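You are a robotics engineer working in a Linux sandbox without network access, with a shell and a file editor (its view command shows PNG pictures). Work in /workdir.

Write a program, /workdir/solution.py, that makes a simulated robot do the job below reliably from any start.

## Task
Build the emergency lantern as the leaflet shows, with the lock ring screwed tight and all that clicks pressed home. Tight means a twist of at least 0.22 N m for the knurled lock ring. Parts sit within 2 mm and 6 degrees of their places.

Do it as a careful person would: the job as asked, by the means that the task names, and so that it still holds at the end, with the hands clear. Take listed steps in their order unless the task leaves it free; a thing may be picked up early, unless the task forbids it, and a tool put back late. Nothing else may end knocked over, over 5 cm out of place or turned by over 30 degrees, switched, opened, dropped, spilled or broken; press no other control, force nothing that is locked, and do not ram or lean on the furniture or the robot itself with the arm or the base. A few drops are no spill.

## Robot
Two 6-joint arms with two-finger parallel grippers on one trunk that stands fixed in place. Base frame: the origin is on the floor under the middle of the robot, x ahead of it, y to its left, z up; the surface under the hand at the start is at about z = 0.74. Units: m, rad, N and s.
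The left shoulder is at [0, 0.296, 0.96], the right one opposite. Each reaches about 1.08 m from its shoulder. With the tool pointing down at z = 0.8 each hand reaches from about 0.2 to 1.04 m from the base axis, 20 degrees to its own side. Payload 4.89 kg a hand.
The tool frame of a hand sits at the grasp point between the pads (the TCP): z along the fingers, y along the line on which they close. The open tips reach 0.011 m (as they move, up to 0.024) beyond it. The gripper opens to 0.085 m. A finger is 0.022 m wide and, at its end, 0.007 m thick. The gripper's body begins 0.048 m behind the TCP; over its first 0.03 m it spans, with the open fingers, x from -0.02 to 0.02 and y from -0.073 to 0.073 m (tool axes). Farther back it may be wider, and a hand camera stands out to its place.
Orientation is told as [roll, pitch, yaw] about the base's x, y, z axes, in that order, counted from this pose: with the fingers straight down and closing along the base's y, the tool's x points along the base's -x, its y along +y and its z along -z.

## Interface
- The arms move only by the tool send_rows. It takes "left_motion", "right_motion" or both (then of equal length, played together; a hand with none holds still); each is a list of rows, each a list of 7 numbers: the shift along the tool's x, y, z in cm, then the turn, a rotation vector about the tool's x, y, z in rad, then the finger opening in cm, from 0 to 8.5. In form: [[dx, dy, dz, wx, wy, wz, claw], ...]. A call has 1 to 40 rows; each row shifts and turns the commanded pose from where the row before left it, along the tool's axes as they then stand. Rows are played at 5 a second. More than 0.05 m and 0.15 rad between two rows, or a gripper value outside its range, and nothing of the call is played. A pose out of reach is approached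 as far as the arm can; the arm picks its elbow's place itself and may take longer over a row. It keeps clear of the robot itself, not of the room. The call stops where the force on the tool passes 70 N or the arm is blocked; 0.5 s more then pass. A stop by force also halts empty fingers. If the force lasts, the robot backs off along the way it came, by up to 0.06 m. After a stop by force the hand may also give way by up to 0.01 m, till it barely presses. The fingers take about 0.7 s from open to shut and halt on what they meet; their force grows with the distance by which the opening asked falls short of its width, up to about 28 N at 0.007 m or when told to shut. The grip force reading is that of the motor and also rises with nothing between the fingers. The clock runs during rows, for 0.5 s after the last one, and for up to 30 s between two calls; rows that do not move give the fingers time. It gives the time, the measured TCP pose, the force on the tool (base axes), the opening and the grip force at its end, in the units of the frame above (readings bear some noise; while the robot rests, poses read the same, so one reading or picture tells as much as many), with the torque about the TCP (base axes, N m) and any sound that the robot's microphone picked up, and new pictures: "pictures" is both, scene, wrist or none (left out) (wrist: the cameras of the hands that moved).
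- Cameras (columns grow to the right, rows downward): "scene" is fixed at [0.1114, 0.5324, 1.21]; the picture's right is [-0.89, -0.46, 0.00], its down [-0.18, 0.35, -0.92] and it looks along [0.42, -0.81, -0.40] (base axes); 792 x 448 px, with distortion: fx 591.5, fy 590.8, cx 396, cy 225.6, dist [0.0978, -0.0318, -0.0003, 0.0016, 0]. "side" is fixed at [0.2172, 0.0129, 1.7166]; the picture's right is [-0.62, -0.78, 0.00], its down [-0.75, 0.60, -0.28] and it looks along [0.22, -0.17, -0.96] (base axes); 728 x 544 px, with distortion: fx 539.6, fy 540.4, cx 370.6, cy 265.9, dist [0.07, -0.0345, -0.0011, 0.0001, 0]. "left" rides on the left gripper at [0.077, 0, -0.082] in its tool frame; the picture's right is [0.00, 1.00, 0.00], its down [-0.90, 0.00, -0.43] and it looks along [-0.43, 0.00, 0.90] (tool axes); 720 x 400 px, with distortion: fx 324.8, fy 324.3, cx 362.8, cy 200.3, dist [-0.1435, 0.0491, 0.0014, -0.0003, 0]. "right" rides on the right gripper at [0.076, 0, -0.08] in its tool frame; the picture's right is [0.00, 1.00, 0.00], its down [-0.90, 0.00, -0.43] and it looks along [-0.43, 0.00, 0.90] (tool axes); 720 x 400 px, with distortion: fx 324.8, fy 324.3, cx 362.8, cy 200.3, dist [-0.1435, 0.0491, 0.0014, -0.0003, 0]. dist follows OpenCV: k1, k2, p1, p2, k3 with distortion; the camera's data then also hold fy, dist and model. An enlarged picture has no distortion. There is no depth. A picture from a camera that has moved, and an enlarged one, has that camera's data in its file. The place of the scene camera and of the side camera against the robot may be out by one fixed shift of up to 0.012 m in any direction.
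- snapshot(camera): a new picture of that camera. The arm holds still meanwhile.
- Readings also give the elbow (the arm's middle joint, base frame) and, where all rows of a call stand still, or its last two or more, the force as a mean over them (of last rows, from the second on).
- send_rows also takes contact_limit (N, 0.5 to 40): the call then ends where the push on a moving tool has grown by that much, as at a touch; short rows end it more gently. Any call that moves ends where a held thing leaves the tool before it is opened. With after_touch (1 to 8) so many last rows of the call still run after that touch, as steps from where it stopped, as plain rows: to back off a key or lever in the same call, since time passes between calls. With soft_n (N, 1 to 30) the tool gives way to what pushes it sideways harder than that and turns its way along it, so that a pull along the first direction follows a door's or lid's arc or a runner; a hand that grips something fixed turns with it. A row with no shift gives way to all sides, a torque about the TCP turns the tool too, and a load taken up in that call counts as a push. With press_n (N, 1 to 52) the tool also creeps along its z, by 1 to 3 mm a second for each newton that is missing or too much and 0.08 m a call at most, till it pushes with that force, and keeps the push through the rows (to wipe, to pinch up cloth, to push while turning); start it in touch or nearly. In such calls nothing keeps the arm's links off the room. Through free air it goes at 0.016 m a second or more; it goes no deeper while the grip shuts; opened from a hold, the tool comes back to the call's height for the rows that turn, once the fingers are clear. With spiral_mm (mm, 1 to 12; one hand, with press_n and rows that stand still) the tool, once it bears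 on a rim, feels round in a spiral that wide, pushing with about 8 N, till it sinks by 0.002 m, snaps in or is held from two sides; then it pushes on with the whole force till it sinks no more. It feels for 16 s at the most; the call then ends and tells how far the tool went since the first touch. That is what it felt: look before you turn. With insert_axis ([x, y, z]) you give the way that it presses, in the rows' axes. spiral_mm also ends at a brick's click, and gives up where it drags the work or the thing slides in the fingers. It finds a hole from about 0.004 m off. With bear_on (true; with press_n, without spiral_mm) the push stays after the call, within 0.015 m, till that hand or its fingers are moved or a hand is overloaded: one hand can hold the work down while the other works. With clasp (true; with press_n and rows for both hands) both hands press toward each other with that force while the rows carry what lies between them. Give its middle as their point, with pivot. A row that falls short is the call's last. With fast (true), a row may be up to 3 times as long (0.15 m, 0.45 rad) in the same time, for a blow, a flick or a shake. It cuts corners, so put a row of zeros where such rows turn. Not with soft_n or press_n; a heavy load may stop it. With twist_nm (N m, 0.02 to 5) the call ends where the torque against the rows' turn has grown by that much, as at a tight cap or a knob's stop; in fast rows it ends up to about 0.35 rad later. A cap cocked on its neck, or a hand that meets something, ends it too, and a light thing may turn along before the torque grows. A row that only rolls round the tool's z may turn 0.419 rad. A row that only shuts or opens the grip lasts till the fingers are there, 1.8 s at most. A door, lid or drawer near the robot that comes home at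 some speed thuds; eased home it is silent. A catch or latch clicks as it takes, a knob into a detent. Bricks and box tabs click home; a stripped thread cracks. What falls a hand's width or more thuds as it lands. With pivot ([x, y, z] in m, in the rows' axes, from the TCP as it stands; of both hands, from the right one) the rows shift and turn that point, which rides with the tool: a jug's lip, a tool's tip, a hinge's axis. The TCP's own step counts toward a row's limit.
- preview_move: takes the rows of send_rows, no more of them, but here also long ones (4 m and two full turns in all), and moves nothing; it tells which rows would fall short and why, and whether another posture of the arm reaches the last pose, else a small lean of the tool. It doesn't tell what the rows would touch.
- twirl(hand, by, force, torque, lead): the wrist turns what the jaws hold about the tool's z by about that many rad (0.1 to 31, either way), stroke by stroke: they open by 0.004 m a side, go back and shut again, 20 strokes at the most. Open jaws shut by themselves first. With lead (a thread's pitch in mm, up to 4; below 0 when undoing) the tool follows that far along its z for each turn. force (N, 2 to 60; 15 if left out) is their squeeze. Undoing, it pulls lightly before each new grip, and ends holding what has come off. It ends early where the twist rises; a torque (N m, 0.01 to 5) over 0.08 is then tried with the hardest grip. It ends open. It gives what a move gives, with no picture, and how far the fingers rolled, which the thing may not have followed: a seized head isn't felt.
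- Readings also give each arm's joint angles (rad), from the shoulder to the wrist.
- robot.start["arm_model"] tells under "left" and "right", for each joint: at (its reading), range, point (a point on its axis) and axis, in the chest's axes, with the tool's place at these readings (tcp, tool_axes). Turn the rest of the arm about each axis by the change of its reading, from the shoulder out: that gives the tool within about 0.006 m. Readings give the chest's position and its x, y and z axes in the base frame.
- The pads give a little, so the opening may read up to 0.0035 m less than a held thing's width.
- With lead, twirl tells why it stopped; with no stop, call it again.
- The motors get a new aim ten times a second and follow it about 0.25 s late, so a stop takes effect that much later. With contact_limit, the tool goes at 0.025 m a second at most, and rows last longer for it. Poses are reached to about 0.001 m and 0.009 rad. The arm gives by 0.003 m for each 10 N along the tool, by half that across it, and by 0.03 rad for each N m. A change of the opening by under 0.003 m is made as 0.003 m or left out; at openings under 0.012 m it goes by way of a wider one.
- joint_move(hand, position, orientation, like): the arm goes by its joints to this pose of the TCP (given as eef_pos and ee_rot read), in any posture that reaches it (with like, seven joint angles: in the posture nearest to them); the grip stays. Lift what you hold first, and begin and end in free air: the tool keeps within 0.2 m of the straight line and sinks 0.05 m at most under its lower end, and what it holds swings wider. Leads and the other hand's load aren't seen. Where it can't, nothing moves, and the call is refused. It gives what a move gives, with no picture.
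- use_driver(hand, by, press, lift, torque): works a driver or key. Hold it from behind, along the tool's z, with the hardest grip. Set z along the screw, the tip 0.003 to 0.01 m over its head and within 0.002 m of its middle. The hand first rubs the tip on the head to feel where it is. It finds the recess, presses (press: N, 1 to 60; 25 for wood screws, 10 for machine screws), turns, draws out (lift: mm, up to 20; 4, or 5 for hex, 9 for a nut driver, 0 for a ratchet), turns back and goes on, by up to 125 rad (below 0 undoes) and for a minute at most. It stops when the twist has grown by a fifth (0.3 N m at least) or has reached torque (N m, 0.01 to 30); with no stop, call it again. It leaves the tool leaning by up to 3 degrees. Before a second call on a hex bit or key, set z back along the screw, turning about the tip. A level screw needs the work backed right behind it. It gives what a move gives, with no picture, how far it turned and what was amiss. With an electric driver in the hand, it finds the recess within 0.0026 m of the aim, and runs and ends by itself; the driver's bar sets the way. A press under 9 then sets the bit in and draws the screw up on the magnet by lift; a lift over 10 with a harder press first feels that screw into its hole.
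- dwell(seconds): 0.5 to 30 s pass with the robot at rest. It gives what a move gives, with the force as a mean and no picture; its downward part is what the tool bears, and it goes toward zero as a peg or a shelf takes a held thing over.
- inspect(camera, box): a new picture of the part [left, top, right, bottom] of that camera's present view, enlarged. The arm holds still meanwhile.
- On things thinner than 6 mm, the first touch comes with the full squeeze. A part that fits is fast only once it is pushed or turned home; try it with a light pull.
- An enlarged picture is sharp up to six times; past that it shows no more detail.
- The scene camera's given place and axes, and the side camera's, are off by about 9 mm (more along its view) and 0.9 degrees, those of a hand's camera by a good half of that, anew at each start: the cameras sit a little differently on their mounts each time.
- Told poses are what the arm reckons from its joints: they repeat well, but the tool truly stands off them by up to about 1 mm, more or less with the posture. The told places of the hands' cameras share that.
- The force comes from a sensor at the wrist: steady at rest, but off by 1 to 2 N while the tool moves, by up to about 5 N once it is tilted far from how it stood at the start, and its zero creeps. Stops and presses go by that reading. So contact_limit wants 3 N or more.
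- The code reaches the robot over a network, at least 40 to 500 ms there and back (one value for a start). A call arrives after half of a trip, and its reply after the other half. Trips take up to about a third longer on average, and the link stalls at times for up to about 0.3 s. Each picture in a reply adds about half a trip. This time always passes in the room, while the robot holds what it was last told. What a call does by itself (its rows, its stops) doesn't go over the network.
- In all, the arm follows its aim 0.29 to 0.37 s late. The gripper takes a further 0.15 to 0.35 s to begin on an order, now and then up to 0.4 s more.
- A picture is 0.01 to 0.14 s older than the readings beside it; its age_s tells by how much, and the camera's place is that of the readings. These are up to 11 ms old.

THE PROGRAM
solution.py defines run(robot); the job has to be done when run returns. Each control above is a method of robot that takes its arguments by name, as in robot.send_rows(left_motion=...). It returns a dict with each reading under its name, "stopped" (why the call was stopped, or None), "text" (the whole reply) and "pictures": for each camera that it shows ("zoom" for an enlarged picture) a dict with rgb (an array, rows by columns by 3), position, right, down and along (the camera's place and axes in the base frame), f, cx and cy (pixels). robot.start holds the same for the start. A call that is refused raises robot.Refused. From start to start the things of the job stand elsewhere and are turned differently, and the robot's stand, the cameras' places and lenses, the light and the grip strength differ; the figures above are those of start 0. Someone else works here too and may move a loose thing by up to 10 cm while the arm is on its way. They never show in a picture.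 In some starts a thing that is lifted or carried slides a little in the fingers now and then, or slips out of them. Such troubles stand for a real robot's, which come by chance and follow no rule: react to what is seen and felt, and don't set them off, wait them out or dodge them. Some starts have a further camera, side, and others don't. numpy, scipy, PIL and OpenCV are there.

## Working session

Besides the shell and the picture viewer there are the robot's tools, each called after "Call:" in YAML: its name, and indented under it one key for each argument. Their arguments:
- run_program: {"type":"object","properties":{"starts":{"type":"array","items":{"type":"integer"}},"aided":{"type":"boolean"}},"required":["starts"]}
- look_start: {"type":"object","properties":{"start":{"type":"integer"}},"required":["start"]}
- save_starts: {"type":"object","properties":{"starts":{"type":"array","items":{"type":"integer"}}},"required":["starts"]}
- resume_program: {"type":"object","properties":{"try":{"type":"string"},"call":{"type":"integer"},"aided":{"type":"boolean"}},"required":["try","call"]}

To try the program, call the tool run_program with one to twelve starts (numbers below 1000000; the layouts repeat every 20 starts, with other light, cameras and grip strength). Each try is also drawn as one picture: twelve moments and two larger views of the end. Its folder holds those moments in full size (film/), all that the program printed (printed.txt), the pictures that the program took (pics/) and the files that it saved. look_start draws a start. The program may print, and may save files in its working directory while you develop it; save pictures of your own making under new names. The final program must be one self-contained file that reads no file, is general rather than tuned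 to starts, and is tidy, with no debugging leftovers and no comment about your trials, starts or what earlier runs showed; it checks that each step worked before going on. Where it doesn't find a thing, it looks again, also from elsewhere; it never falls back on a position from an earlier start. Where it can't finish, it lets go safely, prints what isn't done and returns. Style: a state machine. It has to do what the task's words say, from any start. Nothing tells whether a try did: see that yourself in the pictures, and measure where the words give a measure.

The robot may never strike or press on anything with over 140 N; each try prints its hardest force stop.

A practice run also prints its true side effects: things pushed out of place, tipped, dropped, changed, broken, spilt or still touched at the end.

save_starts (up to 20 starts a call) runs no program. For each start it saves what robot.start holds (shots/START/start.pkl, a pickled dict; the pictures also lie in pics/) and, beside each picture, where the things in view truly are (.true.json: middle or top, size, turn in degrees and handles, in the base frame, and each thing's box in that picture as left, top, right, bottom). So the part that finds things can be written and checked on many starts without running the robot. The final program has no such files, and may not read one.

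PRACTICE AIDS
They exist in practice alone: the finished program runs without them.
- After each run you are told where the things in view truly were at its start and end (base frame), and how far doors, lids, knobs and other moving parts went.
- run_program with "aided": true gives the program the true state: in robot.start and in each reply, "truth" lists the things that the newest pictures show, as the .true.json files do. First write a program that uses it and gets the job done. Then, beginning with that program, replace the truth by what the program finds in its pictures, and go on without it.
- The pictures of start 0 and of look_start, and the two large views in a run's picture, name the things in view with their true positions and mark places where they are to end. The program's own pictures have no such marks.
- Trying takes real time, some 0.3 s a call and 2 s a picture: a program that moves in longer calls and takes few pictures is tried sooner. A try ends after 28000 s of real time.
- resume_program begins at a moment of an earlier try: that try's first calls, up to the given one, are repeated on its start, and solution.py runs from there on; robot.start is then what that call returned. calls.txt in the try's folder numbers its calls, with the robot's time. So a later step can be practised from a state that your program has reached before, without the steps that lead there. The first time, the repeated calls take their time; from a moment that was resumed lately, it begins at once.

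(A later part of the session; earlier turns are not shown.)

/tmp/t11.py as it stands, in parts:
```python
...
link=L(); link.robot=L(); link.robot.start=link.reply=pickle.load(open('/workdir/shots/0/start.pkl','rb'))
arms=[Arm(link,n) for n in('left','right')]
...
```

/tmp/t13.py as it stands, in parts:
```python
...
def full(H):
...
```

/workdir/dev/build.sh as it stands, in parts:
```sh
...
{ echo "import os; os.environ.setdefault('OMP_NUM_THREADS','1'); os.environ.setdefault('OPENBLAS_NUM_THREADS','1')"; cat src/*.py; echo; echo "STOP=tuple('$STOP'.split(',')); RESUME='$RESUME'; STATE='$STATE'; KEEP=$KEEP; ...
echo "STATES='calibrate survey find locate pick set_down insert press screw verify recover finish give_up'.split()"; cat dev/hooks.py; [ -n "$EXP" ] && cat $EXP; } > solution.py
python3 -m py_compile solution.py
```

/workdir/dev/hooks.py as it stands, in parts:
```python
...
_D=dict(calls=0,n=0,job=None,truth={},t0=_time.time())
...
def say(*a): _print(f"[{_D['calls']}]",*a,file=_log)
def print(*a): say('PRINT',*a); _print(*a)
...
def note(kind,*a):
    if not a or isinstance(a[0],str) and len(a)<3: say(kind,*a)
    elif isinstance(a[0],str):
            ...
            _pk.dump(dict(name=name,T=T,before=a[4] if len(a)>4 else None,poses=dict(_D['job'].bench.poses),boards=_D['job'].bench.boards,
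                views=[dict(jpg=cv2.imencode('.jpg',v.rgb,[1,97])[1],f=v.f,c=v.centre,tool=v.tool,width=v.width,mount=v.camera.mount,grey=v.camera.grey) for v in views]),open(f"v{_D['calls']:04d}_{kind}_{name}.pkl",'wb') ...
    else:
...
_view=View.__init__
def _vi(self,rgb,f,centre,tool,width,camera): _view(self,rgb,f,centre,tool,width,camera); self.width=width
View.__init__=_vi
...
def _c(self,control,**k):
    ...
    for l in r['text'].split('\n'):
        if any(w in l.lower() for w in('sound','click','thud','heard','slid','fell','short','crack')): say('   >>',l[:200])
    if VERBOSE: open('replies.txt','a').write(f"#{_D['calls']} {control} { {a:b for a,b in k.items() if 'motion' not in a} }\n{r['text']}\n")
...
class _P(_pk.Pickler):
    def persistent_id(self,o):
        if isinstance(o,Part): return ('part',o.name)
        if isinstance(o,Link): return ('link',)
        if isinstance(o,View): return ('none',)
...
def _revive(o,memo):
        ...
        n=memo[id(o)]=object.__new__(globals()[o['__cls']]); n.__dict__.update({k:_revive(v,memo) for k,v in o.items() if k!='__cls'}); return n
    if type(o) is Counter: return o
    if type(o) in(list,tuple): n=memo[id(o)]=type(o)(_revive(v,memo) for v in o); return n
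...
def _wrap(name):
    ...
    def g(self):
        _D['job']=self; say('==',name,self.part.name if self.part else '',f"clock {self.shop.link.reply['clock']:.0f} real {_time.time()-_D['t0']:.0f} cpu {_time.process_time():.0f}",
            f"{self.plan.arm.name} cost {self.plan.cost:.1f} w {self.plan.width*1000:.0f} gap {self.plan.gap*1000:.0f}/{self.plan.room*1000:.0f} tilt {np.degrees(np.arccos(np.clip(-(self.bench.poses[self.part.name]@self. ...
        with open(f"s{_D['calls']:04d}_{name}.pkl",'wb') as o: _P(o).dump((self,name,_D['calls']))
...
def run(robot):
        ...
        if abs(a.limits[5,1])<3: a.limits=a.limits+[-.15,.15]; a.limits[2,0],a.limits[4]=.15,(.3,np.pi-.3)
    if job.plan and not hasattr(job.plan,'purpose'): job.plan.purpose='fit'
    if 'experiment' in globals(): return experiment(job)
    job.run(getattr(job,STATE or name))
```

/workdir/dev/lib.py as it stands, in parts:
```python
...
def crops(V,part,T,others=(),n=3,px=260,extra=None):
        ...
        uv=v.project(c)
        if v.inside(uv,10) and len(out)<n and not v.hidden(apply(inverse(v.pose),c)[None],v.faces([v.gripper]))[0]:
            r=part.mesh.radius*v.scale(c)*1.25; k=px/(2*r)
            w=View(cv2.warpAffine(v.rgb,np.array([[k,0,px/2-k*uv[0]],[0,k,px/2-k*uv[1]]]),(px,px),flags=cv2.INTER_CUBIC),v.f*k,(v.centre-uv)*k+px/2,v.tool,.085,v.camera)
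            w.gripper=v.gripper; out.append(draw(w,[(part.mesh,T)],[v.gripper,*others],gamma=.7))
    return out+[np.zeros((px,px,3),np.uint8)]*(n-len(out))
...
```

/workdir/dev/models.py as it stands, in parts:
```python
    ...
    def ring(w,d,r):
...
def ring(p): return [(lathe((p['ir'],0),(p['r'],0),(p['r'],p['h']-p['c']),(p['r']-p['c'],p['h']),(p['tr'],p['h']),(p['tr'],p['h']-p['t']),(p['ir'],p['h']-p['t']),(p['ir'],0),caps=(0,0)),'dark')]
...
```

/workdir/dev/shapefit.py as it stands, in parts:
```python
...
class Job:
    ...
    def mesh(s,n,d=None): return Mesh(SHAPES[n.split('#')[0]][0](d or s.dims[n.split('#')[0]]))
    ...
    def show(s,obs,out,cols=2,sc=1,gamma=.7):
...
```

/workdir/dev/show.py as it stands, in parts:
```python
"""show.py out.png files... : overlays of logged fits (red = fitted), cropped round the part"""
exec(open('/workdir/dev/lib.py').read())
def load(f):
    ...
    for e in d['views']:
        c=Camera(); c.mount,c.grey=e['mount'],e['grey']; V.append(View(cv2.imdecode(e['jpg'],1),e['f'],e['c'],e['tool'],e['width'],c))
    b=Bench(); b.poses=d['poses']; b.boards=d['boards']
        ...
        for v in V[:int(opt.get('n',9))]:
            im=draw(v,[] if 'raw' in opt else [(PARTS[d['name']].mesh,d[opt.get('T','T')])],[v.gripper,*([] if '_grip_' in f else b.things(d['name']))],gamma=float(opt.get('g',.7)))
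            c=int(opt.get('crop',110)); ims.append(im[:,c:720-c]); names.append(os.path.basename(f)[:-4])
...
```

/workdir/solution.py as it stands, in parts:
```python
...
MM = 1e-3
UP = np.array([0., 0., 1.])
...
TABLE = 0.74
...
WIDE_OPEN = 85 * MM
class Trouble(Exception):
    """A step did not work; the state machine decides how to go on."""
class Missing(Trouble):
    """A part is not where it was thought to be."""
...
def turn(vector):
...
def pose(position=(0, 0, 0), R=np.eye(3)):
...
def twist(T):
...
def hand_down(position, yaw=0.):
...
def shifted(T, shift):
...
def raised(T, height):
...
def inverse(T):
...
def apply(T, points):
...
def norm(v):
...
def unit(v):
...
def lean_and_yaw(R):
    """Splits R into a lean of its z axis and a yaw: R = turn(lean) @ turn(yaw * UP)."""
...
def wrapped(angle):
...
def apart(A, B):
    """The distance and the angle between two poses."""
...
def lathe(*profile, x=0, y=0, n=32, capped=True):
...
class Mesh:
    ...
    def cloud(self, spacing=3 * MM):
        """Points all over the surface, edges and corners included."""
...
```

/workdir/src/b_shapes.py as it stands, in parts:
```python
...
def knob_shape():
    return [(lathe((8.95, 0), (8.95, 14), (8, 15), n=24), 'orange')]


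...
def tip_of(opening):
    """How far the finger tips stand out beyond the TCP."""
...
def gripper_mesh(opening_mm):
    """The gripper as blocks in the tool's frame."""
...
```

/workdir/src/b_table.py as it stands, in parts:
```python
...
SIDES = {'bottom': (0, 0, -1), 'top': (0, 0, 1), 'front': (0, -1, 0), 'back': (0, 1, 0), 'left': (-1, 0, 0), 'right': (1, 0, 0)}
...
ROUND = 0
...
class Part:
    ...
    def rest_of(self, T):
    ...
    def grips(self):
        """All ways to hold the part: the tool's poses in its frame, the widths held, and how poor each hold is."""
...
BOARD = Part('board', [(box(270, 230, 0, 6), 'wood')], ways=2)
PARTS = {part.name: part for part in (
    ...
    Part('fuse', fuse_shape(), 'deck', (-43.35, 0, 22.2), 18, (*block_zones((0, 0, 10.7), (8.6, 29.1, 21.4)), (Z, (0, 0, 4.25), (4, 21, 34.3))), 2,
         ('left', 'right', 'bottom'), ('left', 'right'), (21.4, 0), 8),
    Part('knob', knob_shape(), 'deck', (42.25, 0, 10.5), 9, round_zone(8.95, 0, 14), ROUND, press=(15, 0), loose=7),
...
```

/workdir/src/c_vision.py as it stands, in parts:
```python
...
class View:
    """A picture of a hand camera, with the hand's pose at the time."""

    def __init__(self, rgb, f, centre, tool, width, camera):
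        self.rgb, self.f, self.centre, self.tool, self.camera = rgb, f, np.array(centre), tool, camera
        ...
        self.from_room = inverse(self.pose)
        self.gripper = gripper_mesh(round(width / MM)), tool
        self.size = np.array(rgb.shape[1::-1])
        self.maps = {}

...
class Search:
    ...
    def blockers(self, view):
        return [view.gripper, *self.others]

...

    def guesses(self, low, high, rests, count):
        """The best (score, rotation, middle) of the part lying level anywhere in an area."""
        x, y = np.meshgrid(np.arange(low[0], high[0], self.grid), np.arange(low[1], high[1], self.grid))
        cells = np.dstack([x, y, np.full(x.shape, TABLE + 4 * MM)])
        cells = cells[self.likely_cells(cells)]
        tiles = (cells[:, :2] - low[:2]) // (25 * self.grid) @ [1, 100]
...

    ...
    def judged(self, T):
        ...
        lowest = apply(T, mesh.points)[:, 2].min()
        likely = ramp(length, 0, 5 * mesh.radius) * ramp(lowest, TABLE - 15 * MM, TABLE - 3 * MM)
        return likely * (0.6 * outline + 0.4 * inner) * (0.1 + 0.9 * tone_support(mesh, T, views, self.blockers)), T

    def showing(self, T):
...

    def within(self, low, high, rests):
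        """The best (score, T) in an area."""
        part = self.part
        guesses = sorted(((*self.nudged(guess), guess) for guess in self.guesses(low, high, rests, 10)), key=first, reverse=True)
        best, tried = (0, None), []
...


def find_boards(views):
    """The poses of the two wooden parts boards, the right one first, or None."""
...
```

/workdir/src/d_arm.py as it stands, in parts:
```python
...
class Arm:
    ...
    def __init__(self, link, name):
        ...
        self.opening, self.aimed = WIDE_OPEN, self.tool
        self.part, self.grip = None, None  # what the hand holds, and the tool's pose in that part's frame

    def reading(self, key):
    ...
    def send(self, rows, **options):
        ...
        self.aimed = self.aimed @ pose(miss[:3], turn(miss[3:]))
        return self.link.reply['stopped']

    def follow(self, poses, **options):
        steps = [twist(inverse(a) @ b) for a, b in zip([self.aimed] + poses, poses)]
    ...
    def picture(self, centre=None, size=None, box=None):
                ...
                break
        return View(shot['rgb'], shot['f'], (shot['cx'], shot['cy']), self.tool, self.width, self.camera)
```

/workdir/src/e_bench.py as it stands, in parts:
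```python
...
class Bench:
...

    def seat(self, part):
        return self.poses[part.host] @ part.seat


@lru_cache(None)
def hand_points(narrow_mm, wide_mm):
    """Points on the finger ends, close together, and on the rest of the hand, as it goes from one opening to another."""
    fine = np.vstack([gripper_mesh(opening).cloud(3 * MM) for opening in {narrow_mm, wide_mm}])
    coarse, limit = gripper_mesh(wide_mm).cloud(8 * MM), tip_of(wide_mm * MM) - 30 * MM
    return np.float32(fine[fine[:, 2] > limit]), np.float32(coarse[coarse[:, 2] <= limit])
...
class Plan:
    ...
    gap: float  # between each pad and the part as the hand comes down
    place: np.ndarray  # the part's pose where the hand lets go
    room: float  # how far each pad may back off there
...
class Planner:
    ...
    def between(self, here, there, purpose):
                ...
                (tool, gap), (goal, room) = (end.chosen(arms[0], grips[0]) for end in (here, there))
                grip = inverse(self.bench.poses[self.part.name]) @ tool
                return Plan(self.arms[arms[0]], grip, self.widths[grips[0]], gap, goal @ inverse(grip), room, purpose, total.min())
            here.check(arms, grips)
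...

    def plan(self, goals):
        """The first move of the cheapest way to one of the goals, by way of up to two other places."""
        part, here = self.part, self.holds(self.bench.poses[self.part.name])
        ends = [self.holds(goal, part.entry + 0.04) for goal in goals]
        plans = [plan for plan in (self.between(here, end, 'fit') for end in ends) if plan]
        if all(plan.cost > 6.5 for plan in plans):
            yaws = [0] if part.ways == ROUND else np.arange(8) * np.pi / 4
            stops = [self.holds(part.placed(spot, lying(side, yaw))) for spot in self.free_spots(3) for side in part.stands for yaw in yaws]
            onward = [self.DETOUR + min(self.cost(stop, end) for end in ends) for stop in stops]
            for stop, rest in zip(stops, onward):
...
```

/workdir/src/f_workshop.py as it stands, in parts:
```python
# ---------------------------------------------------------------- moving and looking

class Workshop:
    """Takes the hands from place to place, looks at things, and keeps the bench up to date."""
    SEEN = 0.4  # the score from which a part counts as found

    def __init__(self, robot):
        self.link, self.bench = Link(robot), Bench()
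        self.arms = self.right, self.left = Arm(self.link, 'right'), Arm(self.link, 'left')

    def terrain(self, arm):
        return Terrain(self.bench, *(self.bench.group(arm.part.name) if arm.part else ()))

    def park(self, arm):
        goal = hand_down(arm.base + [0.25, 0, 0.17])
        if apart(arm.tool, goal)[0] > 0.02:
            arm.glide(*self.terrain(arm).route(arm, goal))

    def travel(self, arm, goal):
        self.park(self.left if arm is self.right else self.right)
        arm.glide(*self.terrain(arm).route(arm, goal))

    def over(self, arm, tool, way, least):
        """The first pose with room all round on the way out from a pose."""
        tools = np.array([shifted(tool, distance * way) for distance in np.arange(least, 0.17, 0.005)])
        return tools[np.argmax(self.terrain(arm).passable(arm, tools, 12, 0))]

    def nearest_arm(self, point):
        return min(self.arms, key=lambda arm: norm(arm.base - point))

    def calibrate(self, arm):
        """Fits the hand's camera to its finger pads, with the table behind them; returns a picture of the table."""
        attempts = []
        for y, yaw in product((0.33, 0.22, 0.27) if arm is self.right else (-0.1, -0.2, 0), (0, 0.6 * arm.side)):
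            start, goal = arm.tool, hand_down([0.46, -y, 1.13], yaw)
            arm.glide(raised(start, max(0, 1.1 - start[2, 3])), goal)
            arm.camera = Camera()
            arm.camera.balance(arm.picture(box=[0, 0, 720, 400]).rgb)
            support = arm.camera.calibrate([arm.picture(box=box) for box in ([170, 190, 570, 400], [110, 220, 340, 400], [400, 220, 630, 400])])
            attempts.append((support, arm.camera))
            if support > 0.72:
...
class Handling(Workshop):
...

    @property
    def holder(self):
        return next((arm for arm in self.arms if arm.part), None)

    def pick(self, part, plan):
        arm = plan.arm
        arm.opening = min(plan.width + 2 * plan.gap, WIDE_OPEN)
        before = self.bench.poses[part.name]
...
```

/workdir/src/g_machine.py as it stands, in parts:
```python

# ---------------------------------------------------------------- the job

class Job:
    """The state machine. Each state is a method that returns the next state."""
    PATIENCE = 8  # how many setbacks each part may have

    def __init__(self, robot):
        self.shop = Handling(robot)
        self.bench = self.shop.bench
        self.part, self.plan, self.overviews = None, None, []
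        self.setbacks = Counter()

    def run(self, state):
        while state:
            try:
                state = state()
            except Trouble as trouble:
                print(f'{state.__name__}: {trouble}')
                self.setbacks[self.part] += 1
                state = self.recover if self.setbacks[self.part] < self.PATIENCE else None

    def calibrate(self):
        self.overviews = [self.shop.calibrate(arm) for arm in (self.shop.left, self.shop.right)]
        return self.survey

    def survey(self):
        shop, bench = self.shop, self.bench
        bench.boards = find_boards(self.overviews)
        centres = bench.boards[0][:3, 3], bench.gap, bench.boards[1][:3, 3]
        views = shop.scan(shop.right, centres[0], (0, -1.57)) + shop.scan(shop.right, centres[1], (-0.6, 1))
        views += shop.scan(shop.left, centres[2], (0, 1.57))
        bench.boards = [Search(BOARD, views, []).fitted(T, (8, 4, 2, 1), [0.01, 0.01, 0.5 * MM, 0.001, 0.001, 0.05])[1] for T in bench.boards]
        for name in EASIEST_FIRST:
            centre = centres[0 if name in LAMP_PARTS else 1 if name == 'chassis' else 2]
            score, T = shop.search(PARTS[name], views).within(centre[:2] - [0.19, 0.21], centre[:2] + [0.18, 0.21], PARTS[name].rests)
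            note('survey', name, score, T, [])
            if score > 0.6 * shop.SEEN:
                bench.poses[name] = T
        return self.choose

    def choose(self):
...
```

View /tmp/a.png

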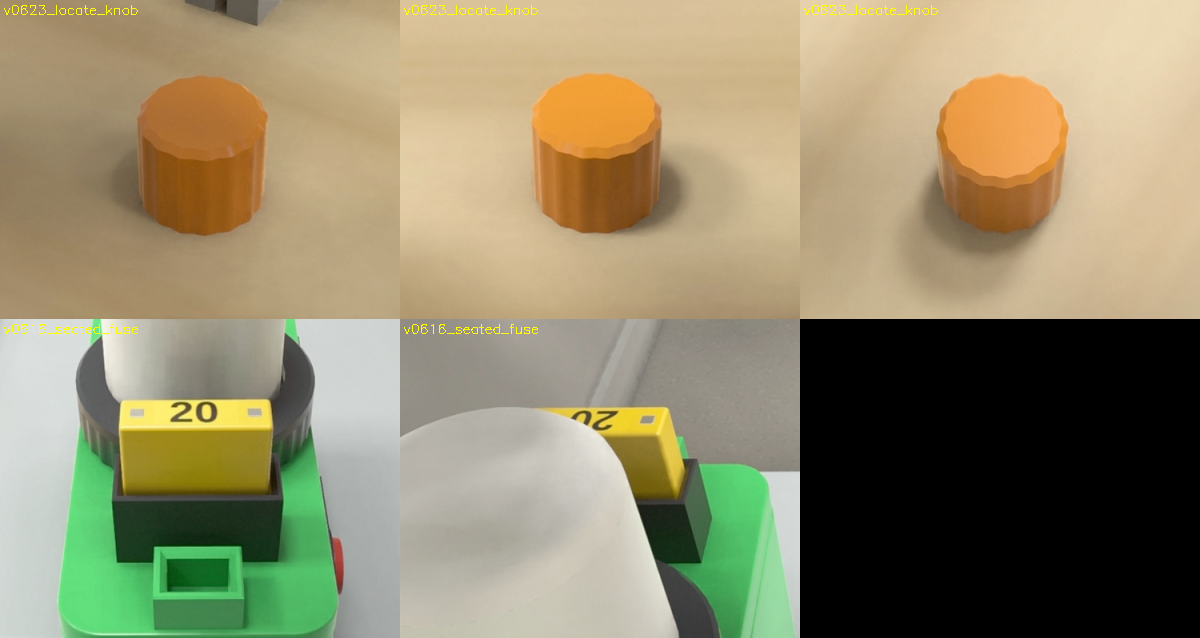

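```bash
cd /workdir; python3 - <<'EOF'
def sub(f,a,b,n=1):
    s=open(f).read(); assert s.count(a)>=1,(f,a); open(f,'w').write(s.replace(a,b) if n==0 else s.replace(a,b,n))
sub('src/b_shapes.py',"lathe((8.95, 0), (8.95, 14), (8, 15), n=24)","lathe((3.1, 9), (3.1, 0), (8.85, 0), (8.85, 14.1), (8, 15), n=24)")
sub('src/b_table.py',"(21.4, 0), 8),","(21.4, 0), 6),")

f='src/c_vision.py'
sub(f,'''    """A picture of a hand camera, with the hand's pose at the time."""

    def __init__(self, rgb, f, centre, tool, width, camera):''','''    """A picture of a hand camera, with the hand's pose at the time and what it held."""

    def __init__(self, rgb, f, centre, tool, width, camera, held=()):''')
sub(f,"        self.gripper = gripper_mesh(round(width / MM)), tool\n","        self.hand = [(gripper_mesh(round(width / MM)), tool), *held]\n")
sub(f,"        return [view.gripper, *self.others]","        return [thing for thing in view.hand + self.others if thing[0] is not self.part.mesh]")
sub(f,'''    def guesses(self, low, high, rests, count):''','''    def guesses(self, low, high, ground, rests, count):''')
sub(f,"np.full(x.shape, TABLE + 4 * MM)])\n        cells = cells[","np.full(x.shape, ground)])\n        cells = cells[")
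sub(f,"    def within(self, low, high, rests):","    def within(self, low, high, rests, ground=TABLE + 4 * MM):")
sub(f,"self.guesses(low, high, rests, 10)","self.guesses(low, high, ground, rests, 10)")
sub(f,'''ramp(lowest, TABLE - 15 * MM, TABLE - 3 * MM)
''','''ramp(lowest, TABLE - 15 * MM, TABLE - 3 * MM)
        likely *= 1 if self.part.rest_of(T) in self.part.rests else 0.92
''')

f='src/d_arm.py'
sub(f,"self.tool, self.width, self.camera)","self.tool, self.width, self.camera, held)")
sub(f,"        return View(shot","        held = [(self.part.mesh, self.carried)] if self.part else []\n        return View(shot")
sub(f,'''        self.part, self.grip = None, None  # what the hand holds, and the tool's pose in that part's frame
''','''        self.part, self.grip, self.span = None, None, 0  # what the hand holds, the tool's pose in its frame, and the opening then
''')
sub(f,'''    @property
    def load(self):''','''    @property
    def slipped(self):
        """Whether the fingers have shut further than what they held would let them."""
        return self.part is not None and self.width < min(0.5 * self.span, self.span - 0.6 * MM)

    @property
    def load(self):''')
sub(f,'''        return self.link.reply['stopped']

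    def follow''','''        if self.slipped:
            raise Missing(self.part)
        return self.link.reply['stopped']

    def follow''')

f='src/e_bench.py'
sub(f,'''    def seat(self, part):
        return self.poses[part.host] @ part.seat
''','''    def seat(self, part):
        return self.poses[part.host] @ part.seat if part.host else self.work_spot(part)

    def work_spot(self, part):
        """Where the lantern is built: on the table between the boards, clear of loose parts."""
        terrain, points = Terrain(self, part.name), part.mesh.cloud(8 * MM)
        spots = [self.gap + [x, y, 0] for x in (-0.07, -0.05, -0.09, -0.02, 0.02) for y in (0.01, -0.015, 0.035)]
        return pose(max(spots, key=lambda spot: sum(terrain.room(points + spot, margin).min() > -MM for margin in (4, 12, 22))))
''')
sub(f,'''    place: np.ndarray  # the part's pose where the hand lets go''','''    origin: np.ndarray  # the part's pose where the hand takes it
    place: np.ndarray  # and where it lets go''')
sub(f,'''                grip = inverse(self.bench.poses[self.part.name]) @ tool
                return Plan(self.arms[arms[0]], grip, self.widths[grips[0]], gap, goal''','''                origin = self.bench.poses[self.part.name]
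                grip = inverse(origin) @ tool
                return Plan(self.arms[arms[0]], grip, self.widths[grips[0]], gap, origin, goal''')
sub(f,'''    def plan(self, goals):
        """The first move of the cheapest way to one of the goals, by way of up to two other places."""
        part, here = self.part, self.holds(self.bench.poses[self.part.name])
        ends = [self.holds(goal, part.entry + 0.04) for goal in goals]
        plans = [plan for plan in (self.between(here, end, 'fit') for end in ends) if plan]
''','''    def plan(self):
        """The first move of the cheapest way to the seat, by way of up to two other places."""
        part, here = self.part, self.holds(self.bench.poses[self.part.name])
        end = self.holds(self.bench.seat(part), part.entry + 0.04)
        plans = [plan for plan in [self.between(here, end, 'fit')] if plan]
''')
sub(f,"self.DETOUR + min(self.cost(stop, end) for end in ends) for stop","self.DETOUR + self.cost(stop, end) for stop")
sub('/tmp/t11.py',".plan([goal])",".plan()"); sub('/tmp/t16.py',".plan([goal])",".plan()")

open('src/f_workshop.py','w').write('''

# ---------------------------------------------------------------- moving and looking

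class Workshop:
    """Takes the hands from place to place, looks at things, and keeps the bench up to date."""
    SEEN = 0.4  # the score from which a part counts as found

    def __init__(self, robot):
        self.link, self.bench = Link(robot), Bench()
        self.arms = self.right, self.left = Arm(self.link, 'right'), Arm(self.link, 'left')

    @property
    def holder(self):
        return next((arm for arm in self.arms if arm.part), None)

    def park(self, arm):
        goal = hand_down(arm.base + [0.25, 0, 0.17])
        if apart(arm.tool, goal)[0] > 0.02:
            arm.glide(*Terrain(self.bench).route(arm, goal))

    def travel(self, arm, goal):
        self.park(self.left if arm is self.right else self.right)
        arm.glide(*Terrain(self.bench).route(arm, goal))

    def over(self, arm, tool, way, least):
        """The first pose with room all round on the way out from a pose."""
        tools = np.array([shifted(tool, distance * way) for distance in np.arange(least, 0.17, 0.005)])
        terrain = Terrain(self.bench)
        return tools[np.argmax(terrain.passable(arm, tools, 12, 0) * 2 + terrain.passable(arm, tools, 3, 0))]

    def withdraw(self, arm):
        arm.glide(self.over(arm, arm.tool, UP if arm.part else way_out(arm.tool), 0.02), step=0.015)

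    def overview(self, arm, x, y, yaw):
        """A picture from high over the table, for when nothing is known of it yet."""
        arm.glide(raised(arm.tool, max(0, 1.1 - arm.tool[2, 3])), hand_down([x, y, 1.13], yaw * arm.side))
        return arm.picture(box=[0, 0, 720, 400])

    def calibrate(self, arm):
        """Fits the hand's camera to its finger pads, with the table behind them."""
        attempts = []
        for y, yaw in product((-0.33, -0.22, -0.27) if arm is self.right else (0.1, 0.2, 0), (0, 0.6)):
            arm.camera = Camera()
            arm.camera.balance(self.overview(arm, 0.46, y, yaw).rgb)
            boxes = [170, 190, 570, 400], [110, 220, 340, 400], [400, 220, 630, 400]
            attempts.append((arm.camera.calibrate([arm.picture(box=box) for box in boxes]), arm.camera))
            note('calibrated', arm.name, f'{attempts[-1][0]:.2f}')
            if attempts[-1][0] > 0.72:
                break
        support, arm.camera = max(attempts, key=first)
        if support < 0.5:
            raise Trouble(f'the {arm.name} camera does not show its fingers clearly')

    def find_boards(self):
        views = [arm.picture(box=[0, 0, 720, 400]) for arm in self.arms]
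        for x, yaw in ((0.56, 0), (0.4, 0), (0.5, -0.6), (None, None)):
            self.bench.boards = boards_in(views)
            if self.bench.boards:
                return
            if x:
                views += [self.overview(self.left, x, 0.1, yaw), self.overview(self.right, x, -0.3, yaw)]
        raise Trouble('the parts boards are nowhere to be seen')

    def scan(self, arm, centre, yaws):
        """Pictures of the table round a point, from two or more sides."""
        views, terrain = [], Terrain(self.bench)
        for yaw in yaws:
            ahead = turn(yaw * UP)[:, 0]
            tools = np.array([hand_down(centre - (0.093 + short) * ahead + [0, aside, 0.259], yaw)
                              for aside in (0, 0.03, 0.06, 0.1) for short in (0, 0.04, 0.08)])
            fine = terrain.passable(arm, tools, 15)
            if fine.any():
                self.travel(arm, tools[np.argmax(fine)])
                views += [arm.picture(centre + distance * ahead + 0.01 * UP, 0.23) for distance in (-0.095, 0.085)]
        return views

    def survey(self):
        """Notes where the parts lie."""
        bench = self.bench
        right, middle, left = bench.boards[0][:3, 3], bench.gap, bench.boards[1][:3, 3]
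        views = self.scan(self.right, right, (0, -1.57)) + self.scan(self.right, middle, (-0.6, 1)) + self.scan(self.left, left, (0, 1.57))
        bench.boards = [Search(BOARD, views, []).fitted(T, (8, 4, 2, 1), [0.01, 0.01, 0.5 * MM, 0.001, 0.001, 0.05])[1] for T in bench.boards]
        for name in EASIEST_FIRST:
            centre = right if name in LAMP_PARTS else middle if name == 'chassis' else left
            score, T = self.search(PARTS[name], views).within(centre[:2] - [0.19, 0.21], centre[:2] + [0.18, 0.21], PARTS[name].rests)
            note('survey', name, score, T, [])
            if score > 0.6 * self.SEEN:
                bench.poses[name] = T

    def search(self, part, views, *without):
        return Search(part, views, self.bench.things(part.name, *without))

    def areas(self, part):
        """Yields (views, low corner, high corner): round the place where a part was last seen, then all over the bench."""
        bench = self.bench
        last = bench.poses[part.name][:3, 3] * [1, 1, 0] + TABLE * UP if part.name in bench.poses else bench.gap
        for centre, reach in ((last, 0.14), *((bench.gap + [0, y, 0], 0.21) for y in (0, -0.22, 0.22))):
            arm = self.holder or min(self.arms, key=lambda arm: norm(arm.base - centre))
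            yield self.scan(arm, centre, np.array([-0.7, 0.2, 1.2]) * arm.side), centre[:2] - reach, centre[:2] + reach

    def find(self, part):
        """Looks for a loose part: lying as usual, lying any other way, and lying on the lantern."""
        bench = self.bench
        tops = [bench.poses[name][2, 3] + height for name, height in (('chassis', 0.016), ('deck', 0.012)) if name in bench.built]
        others = tuple(side for side in SIDES if side not in part.rests)
        for views, low, high in self.areas(part):
            search, found = self.search(part, views), (0, None)
            tries = [(low, high, part.rests), (low, high, others)]
            tries += [(*(bench.poses['chassis'][:2, 3] + [[-0.07], [0.07]]), tuple(SIDES), top) for top in tops[-1:]]
            for where in tries:
                if found[0] < 1.5 * self.SEEN:
                    found = max(found, search.within(*where), key=first)
            note('find', part.name, *found, views)
            if found[0] > self.SEEN:
                bench.poses[part.name] = found[1]
                return
        raise Trouble(f'the {part.name} is nowhere to be seen')

    def find_lantern(self):
        """Looks for what is built so far, by its outermost large part."""
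        bench = self.bench
        part = PARTS['shell' if 'shell' in bench.built else 'chassis']
        before = bench.poses[part.name]
        for views, low, high in self.areas(part):
            score, T = self.search(part, views, *bench.built).within(low, high, ('bottom',), before[2, 3])
            note('lantern', part.name, score, T, views)
            if score > 0.5 * self.SEEN:
                yaw = lean_and_yaw(before[:3, :3])[1]
                yaw += wrapped(2 * (lean_and_yaw(T[:3, :3])[1] - yaw)) / 2
                bench.put(part.name, pose([*apply(T, part.middle)[:2], before[2, 3]], turn(yaw * UP)))
                return self.refit(part, views, 4 * MM, 0.05)
        raise Trouble('the lantern is nowhere to be seen')

    def viewpoints(self, arm, part, count):
        """Poses from which the hand's camera sees a part close up, from sides as different as can be."""
        point, radius = apply(self.bench.poses[part.name], part.mesh.middle), part.mesh.radius
        options = list(product(np.arange(12) * np.pi / 6, (0.35, 0), (0, 0.04, 0.09), (0, -0.07, 0.07)))
        tools = np.array([hand_down(point, yaw) @ pose(R=turn([0, -lean, 0])) @ pose([0, aside, -0.055 - radius - back])
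                          for yaw, lean, back, aside in options])
        rays = unit((tools @ arm.camera.mount)[:, :3, 3] - point)
        sight = Terrain(self.bench, part.name).room(point + rays[:, None] * np.arange(radius, 0.15, 0.005)[:, None], 2)
        costs = np.array([0.5 * (0.35 - lean) + 4 * back + 2 * abs(aside) for _, lean, back, aside in options]) + (sight.min(1) < 0)
        costs[~Terrain(self.bench).passable(arm, tools, 15)] = np.inf
        chosen = []
        for _ in range(count):
            best = np.argmin(costs + 1.5 * np.max(rays @ rays[chosen].T, axis=1, initial=0))
            if costs[best] < np.inf:
                chosen.append(best)
                costs[best] = np.inf
        rolls = arm.posture(tools)[0][:, 5]
        return tools[sorted(chosen, key=lambda k: -abs(rolls[k] - rolls[chosen].min()))]

    def picture_of(self, arm, part):
        T = arm.carried if part is arm.part else self.bench.poses[part.name]
        return arm.picture(apply(T, part.mesh.middle), 0.025 + 1.7 * part.mesh.radius)

    def locate(self, arm, part):
        """Looks at a loose part from three sides and notes how it lies."""
        views = []
        for tool in self.viewpoints(arm, part, 3):
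            self.travel(arm, tool)
            views.append(self.picture_of(arm, part))
        search = self.search(part, views)
        score, T = search.polished(search.fitted(self.bench.poses[part.name], (4, 2, 1, 0.6)), tuple(SIDES))
        note('locate', part.name, score, T, views)
        if score < self.SEEN:
            raise Missing(part)
        self.bench.poses[part.name] = T

    def refit(self, part, views, shift, yaw):
        """Notes where a part is now, which may have shifted and turned about so far, but has neither risen nor tipped."""
        search = self.search(part, views)
        score, T = search.fitted(self.bench.poses[part.name], (3, 1.5, 0.8, 0.5), (shift, shift, 0.01 * MM, 1e-4, 1e-4, yaw))
        note('refit', part.name, score, T, views, self.bench.poses[part.name])
        outline = edge_support(part.mesh, T, views, search.blockers)[0]
        note('outline', f'{outline:.2f}')
        if outline < self.SEEN:
            raise Missing(part)
        self.bench.put(part.name, T)

    def check_grip(self, arm):
        """Looks at how the part sits between the fingers, where it may have slid."""
        part = arm.part
        view = self.picture_of(arm, part)
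        search, frame = self.search(part, [view]), view.tool @ pose(0.012 * UP)

        def fitted(T, slack, reaches):
            return search.judged(fit(part.mesh, T, [view], frame, slack, np.array(reaches) * MM, search.blockers))

        firm = fitted(arm.carried, (0.12 * MM, 0.15 * MM, 0.08 * MM, 0.002, 0.003, 0.002), (1, 0.6, 0.4))
        starts = [raised(frame @ pose(R=turn([0, angle, 0])) @ inverse(frame) @ arm.carried, -drop * MM)
                  for drop in (0, 3, 7) for angle in (0, -0.1, 0.1)]
        slid = max((fitted(T, (2 * MM, 0.3 * MM, 2 * MM, 0.01, 0.06, 0.01), (2.5, 1.3, 0.7, 0.4)) for T in starts), key=first)
        note('grip', part.name, *firm, [view], arm.carried, frame)
        note('slid', part.name, *slid, [], arm.carried, frame)
        score, T = slid if slid[0] > firm[0] + 0.1 else firm
        arm.grip = inverse(T) @ view.tool


class Handling(Workshop):
    """Picks parts up, sets them down and fits them."""
    HOME = 2.3 * MM  # how far over its seat a part may feel to be and still count as home
    TIGHT = 0.42  # the twist that the ring is tightened with, in N m

    def pick(self, part, plan):
        arm, poses = plan.arm, self.bench.poses
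        arm.opening = min(plan.width + 2 * plan.gap, WIDE_OPEN)
        way = way_out(plan.origin @ plan.grip)
        self.travel(arm, self.over(arm, plan.origin @ plan.grip, way, 0.03))
        self.refit(part, [self.picture_of(arm, part)], 2 * MM, 1e-4 if part.ways == ROUND else 0.01)
        tool = poses[part.name] @ plan.grip
        arm.aim(shifted(tool, (norm((arm.tool - tool)[:3, 3]) - 8 * MM) * way))
        arm.feel(tool, 5, 4 * MM)
        note('reach', tool, arm)
        if norm((arm.tool - tool)[:3, 3]) > 3 * MM:
            raise Trouble(f'the fingers met something on the way to the {part.name}')
        off = twist(inverse(tool) @ arm.tool) * [1, 0, 1, 0, 1, 0]
        arm.set_opening(0)
        note('closed', tool, arm)
        narrowest = part.size.min() if plan.purpose == 'shift' else plan.width
        if not narrowest - 4 * MM < arm.width < plan.width + 1.5 * MM:
            raise Trouble(f'the fingers did not close on the {part.name}')
        arm.part, arm.grip, arm.span = part, plan.grip @ pose(off[:3], turn(off[3:])), arm.width
        del poses[part.name]
        arm.feel(raised(arm.aimed, 0.015), 15, 3 * MM)
        arm.glide(self.over(arm, arm.tool, UP, 0.02))
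        if plan.purpose != 'shift':
            self.check_grip(arm)

    def unload(self, arm):
        """Notes that the hand holds its part no longer."""
        self.bench.poses[arm.part.name], arm.part = arm.carried, None

    def release(self, arm, room):
        self.unload(arm)
        arm.set_opening(arm.width + 2 * room)
        self.withdraw(arm)

    def set_down(self, plan):
        arm = plan.arm
        self.travel(arm, self.over(arm, plan.place @ arm.grip, UP, 0.03))
        if plan.purpose != 'shift':
            self.check_grip(arm)
        arm.aim(raised(plan.place @ arm.grip, 12 * MM))
        arm.feel(raised(plan.place @ arm.grip, -4 * MM), 3, MM)
        note('down', plan.place @ arm.grip, arm)
        self.release(arm, plan.room)

    def push(self, arm, level, force):
        """Pushes straight down with that force; returns how far above a level the hand comes to rest."""
        arm.feel(raised(arm.aimed, level - arm.aimed[2, 3] - 3 * MM - 0.4 * MM * force), force, 1.5 * MM)
        note('push', raised(arm.aimed, level - arm.aimed[2, 3]), arm, force)
        return arm.tool[2, 3] - level

    def insert(self, plan, way):
        """Puts the part in the hand into its seat, turned that way round."""
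        arm, part = plan.arm, plan.arm.part
        host = PARTS[part.host]

        def goal(height=0.):
            return raised(self.bench.seat(part) @ way @ arm.grip, height)

        hover = self.over(arm, goal(), UP, part.entry + 0.02)
        outlook = shifted(hover, 0.05 * UP - 0.03 * hover[:3, 0] * [1, 1, 0])
        self.travel(arm, outlook if Terrain(self.bench).passable(arm, outlook[None], 12)[0] else hover)
        self.refit(host, [self.picture_of(arm, host)], 3 * MM, 0.04)
        self.check_grip(arm)
        arm.aim(goal(hover[2, 3] - goal()[2, 3]))
        for _ in range(3):
            arm.aim(goal(part.entry + 4 * MM))
            before = arm.carried
            self.check_grip(arm)
            if apart(before, arm.carried)[0] < 0.6 * MM:
                break
        note('aim', goal(), arm)
        level = goal()[2, 3]
        self.push(arm, level, 5)
        if self.push(arm, level, 10) > part.loose + self.HOME:
            arm.send([np.zeros(6)] * 2, press_n=10, spiral_mm=3, insert_axis=(-arm.tool[2, :3]).tolist())
            note('spiral', goal(), arm)
            if self.push(arm, level, 10) > part.loose + self.HOME:
                raise Trouble(f'the {part.name} does not go into its seat')
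        self.release(arm, plan.room)
        self.bench.poses[part.name] = self.bench.seat(part) @ way

    def handiest(self, options):
        """Of lists of tool poses, one that an arm reaches in full, and that arm."""
        terrain = Terrain(self.bench)
        found = [(abs(arm.posture(tools)[0][:, 5]).max() + 5 * apart(arm.tool, tools[0])[0], arm, tools)
                 for tools in options for arm in self.arms if terrain.reachable(arm, np.vstack([tools, raised(tools, 0.06)])).all()]
        if not found:
            raise Trouble('no hand gets at the lantern')
        return min(found, key=first)[1:]

    def press(self, part):
        """Presses on a part with the finger tips until it has clicked and sinks no further."""
        height, opening = np.array(part.press) * MM
        seat, terrain = self.bench.seat(part), Terrain(self.bench, part.name)
        fingers, body = hand_points(round(opening / MM), round(opening / MM))
        yaws = np.arange(4) * np.pi / 2 if opening == 0 else (0, np.pi)
        for aside in np.array([0, 3, 6]) * MM * np.sign(part.seat[0, 3]):
            tools = np.array([seat @ hand_down([aside, 0, height + tip_of(opening)], yaw) for yaw in yaws])
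            tools = tools[terrain.clears(raised(tools, 2 * MM), fingers, 2, 0) & terrain.clears(tools, body, 3, MM)]
            if len(tools):
                break
        arm, (tool,) = self.handiest(tools[:, None])
        arm.opening = opening
        self.travel(arm, self.over(arm, tool, UP, part.loose + 0.02))
        arm.aim(raised(tool, part.loose + 6 * MM))
        proud = self.push(arm, tool[2, 3], 4)
        if not -self.HOME < proud < part.loose + self.HOME + MM:
            raise Trouble(f'the {part.name} does not lie in its seat')
        for force in (24, 24, 32, 38):
            before, proud = proud, self.push(arm, tool[2, 3], force)
            if self.link.clicks and proud < self.HOME and before - proud < 0.6 * MM:
                break
        self.withdraw(arm)
        if proud > self.HOME or not self.link.clicks:
            raise Trouble(f'the {part.name} does not click home')

    def screw(self, ring):
        """Turns the ring down in strokes that miss the fuse holder, bearing on it so that the lantern stays put."""
        seat, width, stroke = self.bench.seat(ring), ring.size[0], 1.4
        sweeps = [np.array([seat @ hand_down((5 * MM + tip_of(width)) * UP, middle + share * stroke) for share in (0.5, 0, -0.5)])
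                  for middle in (0, np.pi)]
        arm, (start, _, _) = self.handiest(sweeps)
        arm.opening = width + 10 * MM
        self.travel(arm, self.over(arm, start, UP, 0.03))
        arm.aim(raised(start, 0.02))
        if arm.feel(start, 5, 4 * MM):
            raise Trouble('the fingers met something on the way to the ring')
        for _ in range(18):
            arm.aim(start)
            tight = arm.reading('moment')[2] + self.TIGHT
            arm.set_opening(0)
            if abs(arm.width - width) > 3.5 * MM:
                raise Trouble('the fingers did not close on the ring')
            arm.send([np.zeros(6)] * 3, press_n=14)
            arm.send([[0, 0, 0, 0, 0, stroke / 20]] * 20, press_n=14, twist_nm=0.15)
            # A stop by twist turns the hand back a little, so the last degrees go in short steps without one.
            for _ in range(10):
                note('stroke', start, arm, arm.reading('moment')[2])
                if arm.reading('moment')[2] > tight or apart(arm.tool, start)[1] > stroke - 0.05:
                    break
                arm.send([[0, 0, 0, 0, 0, 0.02]] * 2 + [np.zeros(6)] * 2, press_n=14)
            done = arm.reading('moment')[2] > tight
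            arm.set_opening(width + 10 * MM)
            if done:
                return self.withdraw(arm)
        raise Trouble('the ring does not get tight')

    def verify(self, arm, part):
        """Looks from two sides at whether a part sits in its seat."""
        host = PARTS[part.host]
        views, wide, arm.opening = [], [], WIDE_OPEN
        for tool in self.viewpoints(arm, part, 2):
            self.travel(arm, tool)
            views.append(self.picture_of(arm, part))
            wide.append(self.picture_of(arm, host))
        self.refit(host, wide, 3 * MM, 0.04)
        expected, search = self.bench.poses[part.name], self.search(part, views)
        score, T = search.fitted(expected, (1.5, 1, 0.6), np.repeat([0.6 * MM, 0.01], 3))
        note('seated', part.name, score, T, views, expected)
        outline = edge_support(part.mesh, T, views, search.blockers)[0]
        note('outline', f'{outline:.2f}')
        note('free', part.name, *search.fitted(expected, (4, 2, 1, 0.5)), [], expected)
        if outline < 0.3:
            raise Trouble(f'the {part.name} does not sit in its seat')
''')
sub('src/c_vision.py','def find_boards(views):','def boards_in(views):')

open('src/g_machine.py','w').write('''

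# ---------------------------------------------------------------- the job

class Job:
    """The state machine. Each state is a method that returns the next state."""
    PATIENCE = 9  # how often a state may be entered for the sake of one part

    def __init__(self, robot):
        self.shop = Handling(robot)
        self.bench = self.shop.bench
        self.part, self.plan, self.way, self.attempts = None, None, None, 0
        self.visits, self.trouble = Counter(), None

    def run(self, state):
        while state:
            self.visits[state.__name__, self.part] += 1
            if self.visits[state.__name__, self.part] > self.PATIENCE:
                state = self.finish
            try:
                state = state()
            except Trouble as trouble:
                print(f'{state.__name__}: {trouble}')
                self.trouble, state = trouble, self.recover

    def calibrate(self):
        for arm in (self.shop.left, self.shop.right):
            self.shop.calibrate(arm)
        return self.survey

    def survey(self):
        self.shop.find_boards()
        self.shop.survey()
        return self.choose

    def choose(self):
        self.part = next((part for name, part in PARTS.items() if name not in self.bench.built), None)
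        if self.part is None:
            return self.finish
        return self.locate if self.part.name in self.bench.poses else self.find

    def find(self):
        self.shop.find(self.part)
        return self.locate

    def locate(self):
        self.shop.locate(Planner(self.bench, self.shop.arms, self.part).plan().arm, self.part)
        return self.pick

    def pick(self):
        self.plan, self.attempts = Planner(self.bench, self.shop.arms, self.part).plan(), 0
        note('plan', self.plan)
        self.way = inverse(self.bench.seat(self.part)) @ self.plan.place
        self.shop.link.clicks = 0
        self.shop.pick(self.part, self.plan)
        return self.deliver

    def deliver(self):
        self.attempts += 1
        if self.attempts > 3:
            self.plan.place, self.plan.room, self.plan.purpose = self.plan.origin, self.plan.gap, 'shift'
        return self.insert if self.plan.purpose == 'fit' and self.part.host else self.set_down

    def set_down(self):
        self.shop.set_down(self.plan)
        return {'fit': self.found_base, 'regrip': self.locate, 'shift': self.find}[self.plan.purpose]

    def found_base(self):
        """The chassis stands where the lantern is to be built."""
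        self.shop.locate(self.plan.arm, self.part)
        T = self.bench.poses[self.part.name]
        lean, yaw = lean_and_yaw(T[:3, :3])
        if norm(lean) > 0.05 or apart(T, self.plan.place)[0] > 0.02:
            raise Trouble('the chassis does not stand in its place')
        self.bench.poses[self.part.name] = pose([*T[:2, 3], TABLE], turn(yaw * UP))
        self.bench.built.append(self.part.name)
        return self.choose

    def insert(self):
        self.shop.insert(self.plan, self.way)
        self.bench.built.append(self.part.name)
        return self.fasten

    def fasten(self):
        if self.part.press:
            self.shop.press(self.part)
        elif self.part.name == 'ring':
            self.shop.screw(self.part)
        return self.verify

    def verify(self):
        self.shop.verify(self.plan.arm, self.part)
        return self.choose

    def recover(self):
        """Gets the hands out of the way, and decides what to look for or to do again."""
        shop, bench, part = self.shop, self.bench, self.part
        if part is None:
            return self.calibrate
        missing = self.trouble.part if isinstance(self.trouble, Missing) else None
        for arm in shop.arms:
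            if arm.part and (arm.slipped or arm.part is missing):
                shop.unload(arm)
            if not arm.part and not arm.opening:
                arm.set_opening(arm.width + 5 * MM)
            if not Terrain(bench).passable(arm, arm.tool[None], 10, 0)[0]:
                shop.withdraw(arm)
        if missing not in (None, part):
            return self.find_lantern
        return self.resume

    def find_lantern(self):
        self.shop.find_lantern()
        return self.resume

    def resume(self):
        if self.shop.holder:
            return self.deliver
        if self.part.name not in self.bench.built:
            return self.find
        if self.visits['fasten', self.part] < 2:
            return self.fasten
        self.bench.built.remove(self.part.name)
        return self.locate

    def finish(self):
        """Lets go of whatever is still held, clears the hands away, and tells what is left undone."""
        shop = self.shop
        try:
            if shop.holder:
                self.plan.place, self.plan.room, self.plan.purpose = self.plan.origin, self.plan.gap, 'shift'
                shop.set_down(self.plan)
            for arm in shop.arms if self.bench.boards else ():
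                shop.park(arm)
        except Trouble as trouble:
            print(f'finish: {trouble}')
        undone = list(PARTS)[list(PARTS).index(self.part.name):] if self.part else [] if self.bench.built else list(PARTS)
        print('Not fitted: ' + ', '.join(undone) if undone else 'The lantern is built.')


def run(robot):
    job = Job(robot)
    job.run(job.calibrate)
''')

f='dev/hooks.py'
sub(f,"def _vi(self,rgb,f,centre,tool,width,camera): _view(self,rgb,f,centre,tool,width,camera); self.width=width","def _vi(self,rgb,f,centre,tool,width,camera,held=()): _view(self,rgb,f,centre,tool,width,camera,held); self.width=width")
sub(f,"grey=v.camera.grey)","grey=v.camera.grey,held=[(_D['job'].part.name,h[1]) for h in v.hand[1:]])")
s=open(f).read()
i=s.index('''            f"{self.plan.arm.name} cost'''); j=s.index('\n',i)
s=s[:i]+"            )"+s[j:]
s=s.replace("    if not a or isinstance","""    if kind=='plan':
        p=a[0]; tilt=lambda T:np.degrees(np.arccos(np.clip(-(T@p.grip)[2,2],-1,1)))
        say(f"plan {p.arm.name} {p.purpose} cost {p.cost:.1f} w {p.width*1000:.0f} gap {p.gap*1000:.0f}/{p.room*1000:.0f} tilt {tilt(p.origin):.0f}/{tilt(p.place):.0f} grip {(p.grip[:3,3]*1000).round(1)}")
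    elif not a or isinstance""")
s=s.replace("    if job.plan and not hasattr(job.plan,'purpose'): job.plan.purpose='fit'\n","    if not hasattr(job,'visits'):\n        job.visits,job.trouble=Counter(),None\n        for a in job.shop.arms: a.span=0\n")
s=s.replace("if any(w in l.lower() for w in('sound','click','thud','heard','slid','fell','short','crack')): say","if any(w in l.lower() for w in('sound','click','thud','heard','slid','fell','short','crack','leant','stopped')) and 'as was asked' not in l: say")
s=s.replace("        if isinstance(o,Link)","        if isinstance(o,Trouble): return ('none',)\n        if isinstance(o,Link)")
s=s.replace("    if type(o) is Counter: return o","    if type(o) is Counter: return o")
open(f,'w').write(s)
sub('dev/build.sh',"calibrate survey find locate pick set_down insert press screw verify recover finish give_up","calibrate survey find locate pick set_down found_base insert fasten verify recover find_lantern finish")
sub('dev/show.py',"e['width'],c))","e['width'],c,[(PARTS[n].mesh,T) for n,T in e.get('held',[])]))")
sub('dev/show.py',"[v.gripper,*([]","[*v.hand,*([]")
s=open('dev/lib.py').read().replace("[v.gripper]","v.hand").replace("w.gripper=v.gripper","w.hand=v.hand").replace("[v.gripper,*others]","[*v.hand,*others]"); open('dev/lib.py','w').write(s)
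EOF
grep -h "closed off" runs/01[123]_start1/log.txt | head -5 | cut -c1-100; dev/build.sh RESUME=runs/020_start1/s0616_locate.pkl CAP=900; python3 -m pyflakes solution.py 2>&1 | head
```

```text
[65] closed off [-0.0, -0.0, 0.2] [0.1, -0.3, -0.1] F [-0.6, 0.9, 0.6] M [-0.04, -0.14, 0.01] w 25.2
[93] closed off [0.3, 0.1, 0.1] [-0.0, -0.0, 0.3] F [-0.2, -0.2, 0.8] M [0.04, 0.01, -0.01] w 20.0 
python3.13: No module named pyflakes
```

Call:
resume_program:
  try: "020_start1"
  call: 616
  aided: true

```text
start 1: the program crashed; ended at 1305 s after 0 calls; force stops 0; side effects: none; picture: runs/021_start1/film.png
truly, at the start (base frame, m): lantern chassis middle [0.609, -0.173, 0.755], turned 168.0 degrees; blue battery block middle [0.689, 0.165, 0.764], turned -122.0 degrees; red driver card middle [0.59, 0.032, 0.767], turned -94.0 degrees; rocker switch panel middle [0.56, 0.098, 0.762], turned -135.0 degrees; charging jack panel middle [0.576, 0.152, 0.762], turned -79.0 degrees; finned diode block middle [0.481, -0.293, 0.759], turned -135.0 degrees; lamp reflector middle [0.553, -0.287, 0.755], turned 41.0 degrees; white diffuser dome middle [0.57, -0.349, 0.773], turned -90.0 degrees; lantern relay middle [0.459, 0.027, 0.756], turned -28.0 degrees; slotted lantern shell middle [0.695, 0.047, 0.775], turned 140.0 degrees; lantern deck middle [0.66, -0.357, 0.762], turned -90.0 degrees; knurled lock ring middle [0.623, -0.479, 0.751], turned 70.0 degrees; orange dimmer knob middle [0.554, -0.408, 0.753], turned 179.0 degrees; yellow lantern fuse middle [0.548, -0.518, 0.744], turned 130.0 degrees; lantern handle middle [0.725, -0.357, 0.794], turned -90.0 degrees; lantern lamp parts board middle [0.605, -0.357, 0.75], turned -90.0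 degrees
truly, at the end (base frame, m): lantern chassis middle [0.537, -0.131, 0.755], turned 0.0 degrees; blue battery block middle [0.511, -0.12, 0.771], turned 0.0 degrees; red driver card middle [0.511, -0.142, 0.774], turned 0.0 degrees; rocker switch panel middle [0.507, -0.158, 0.79], turned 0.0 degrees; charging jack panel middle [0.567, -0.157, 0.79], turned 0.0 degrees; finned diode block middle [0.537, -0.13, 0.827], turned -119.0 degrees; lamp reflector middle [0.536, -0.13, 0.841], turned 42.0 degrees; white diffuser dome middle [0.537, -0.13, 0.848], turned -66.0 degrees; lantern relay middle [0.573, -0.124, 0.773], turned 0.0 degrees; slotted lantern shell middle [0.537, -0.131, 0.777], turned 0.0 degrees; lantern deck middle [0.537, -0.131, 0.817], turned 0.0 degrees; knurled lock ring middle [0.537, -0.131, 0.821], turned -175.0 degrees; orange dimmer knob middle [0.554, -0.408, 0.753], turned 179.0 degrees; yellow lantern fuse middle [0.494, -0.131, 0.832], turned -180.0 degrees; lantern handle middle [0.725, -0.357, 0.794], turned -90.0 degrees; lantern body parts board middle [0.606, 0.076, 0.75], turned -94.0 degrees
dev cap
```

```bash
cd /workdir; cut -c1-150 runs/021_start1/log.txt | grep -v "^.\{6,7\}slid" | head -70
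```

```text
[616] == locate knob clock 1305 real 1247 cpu 2
```

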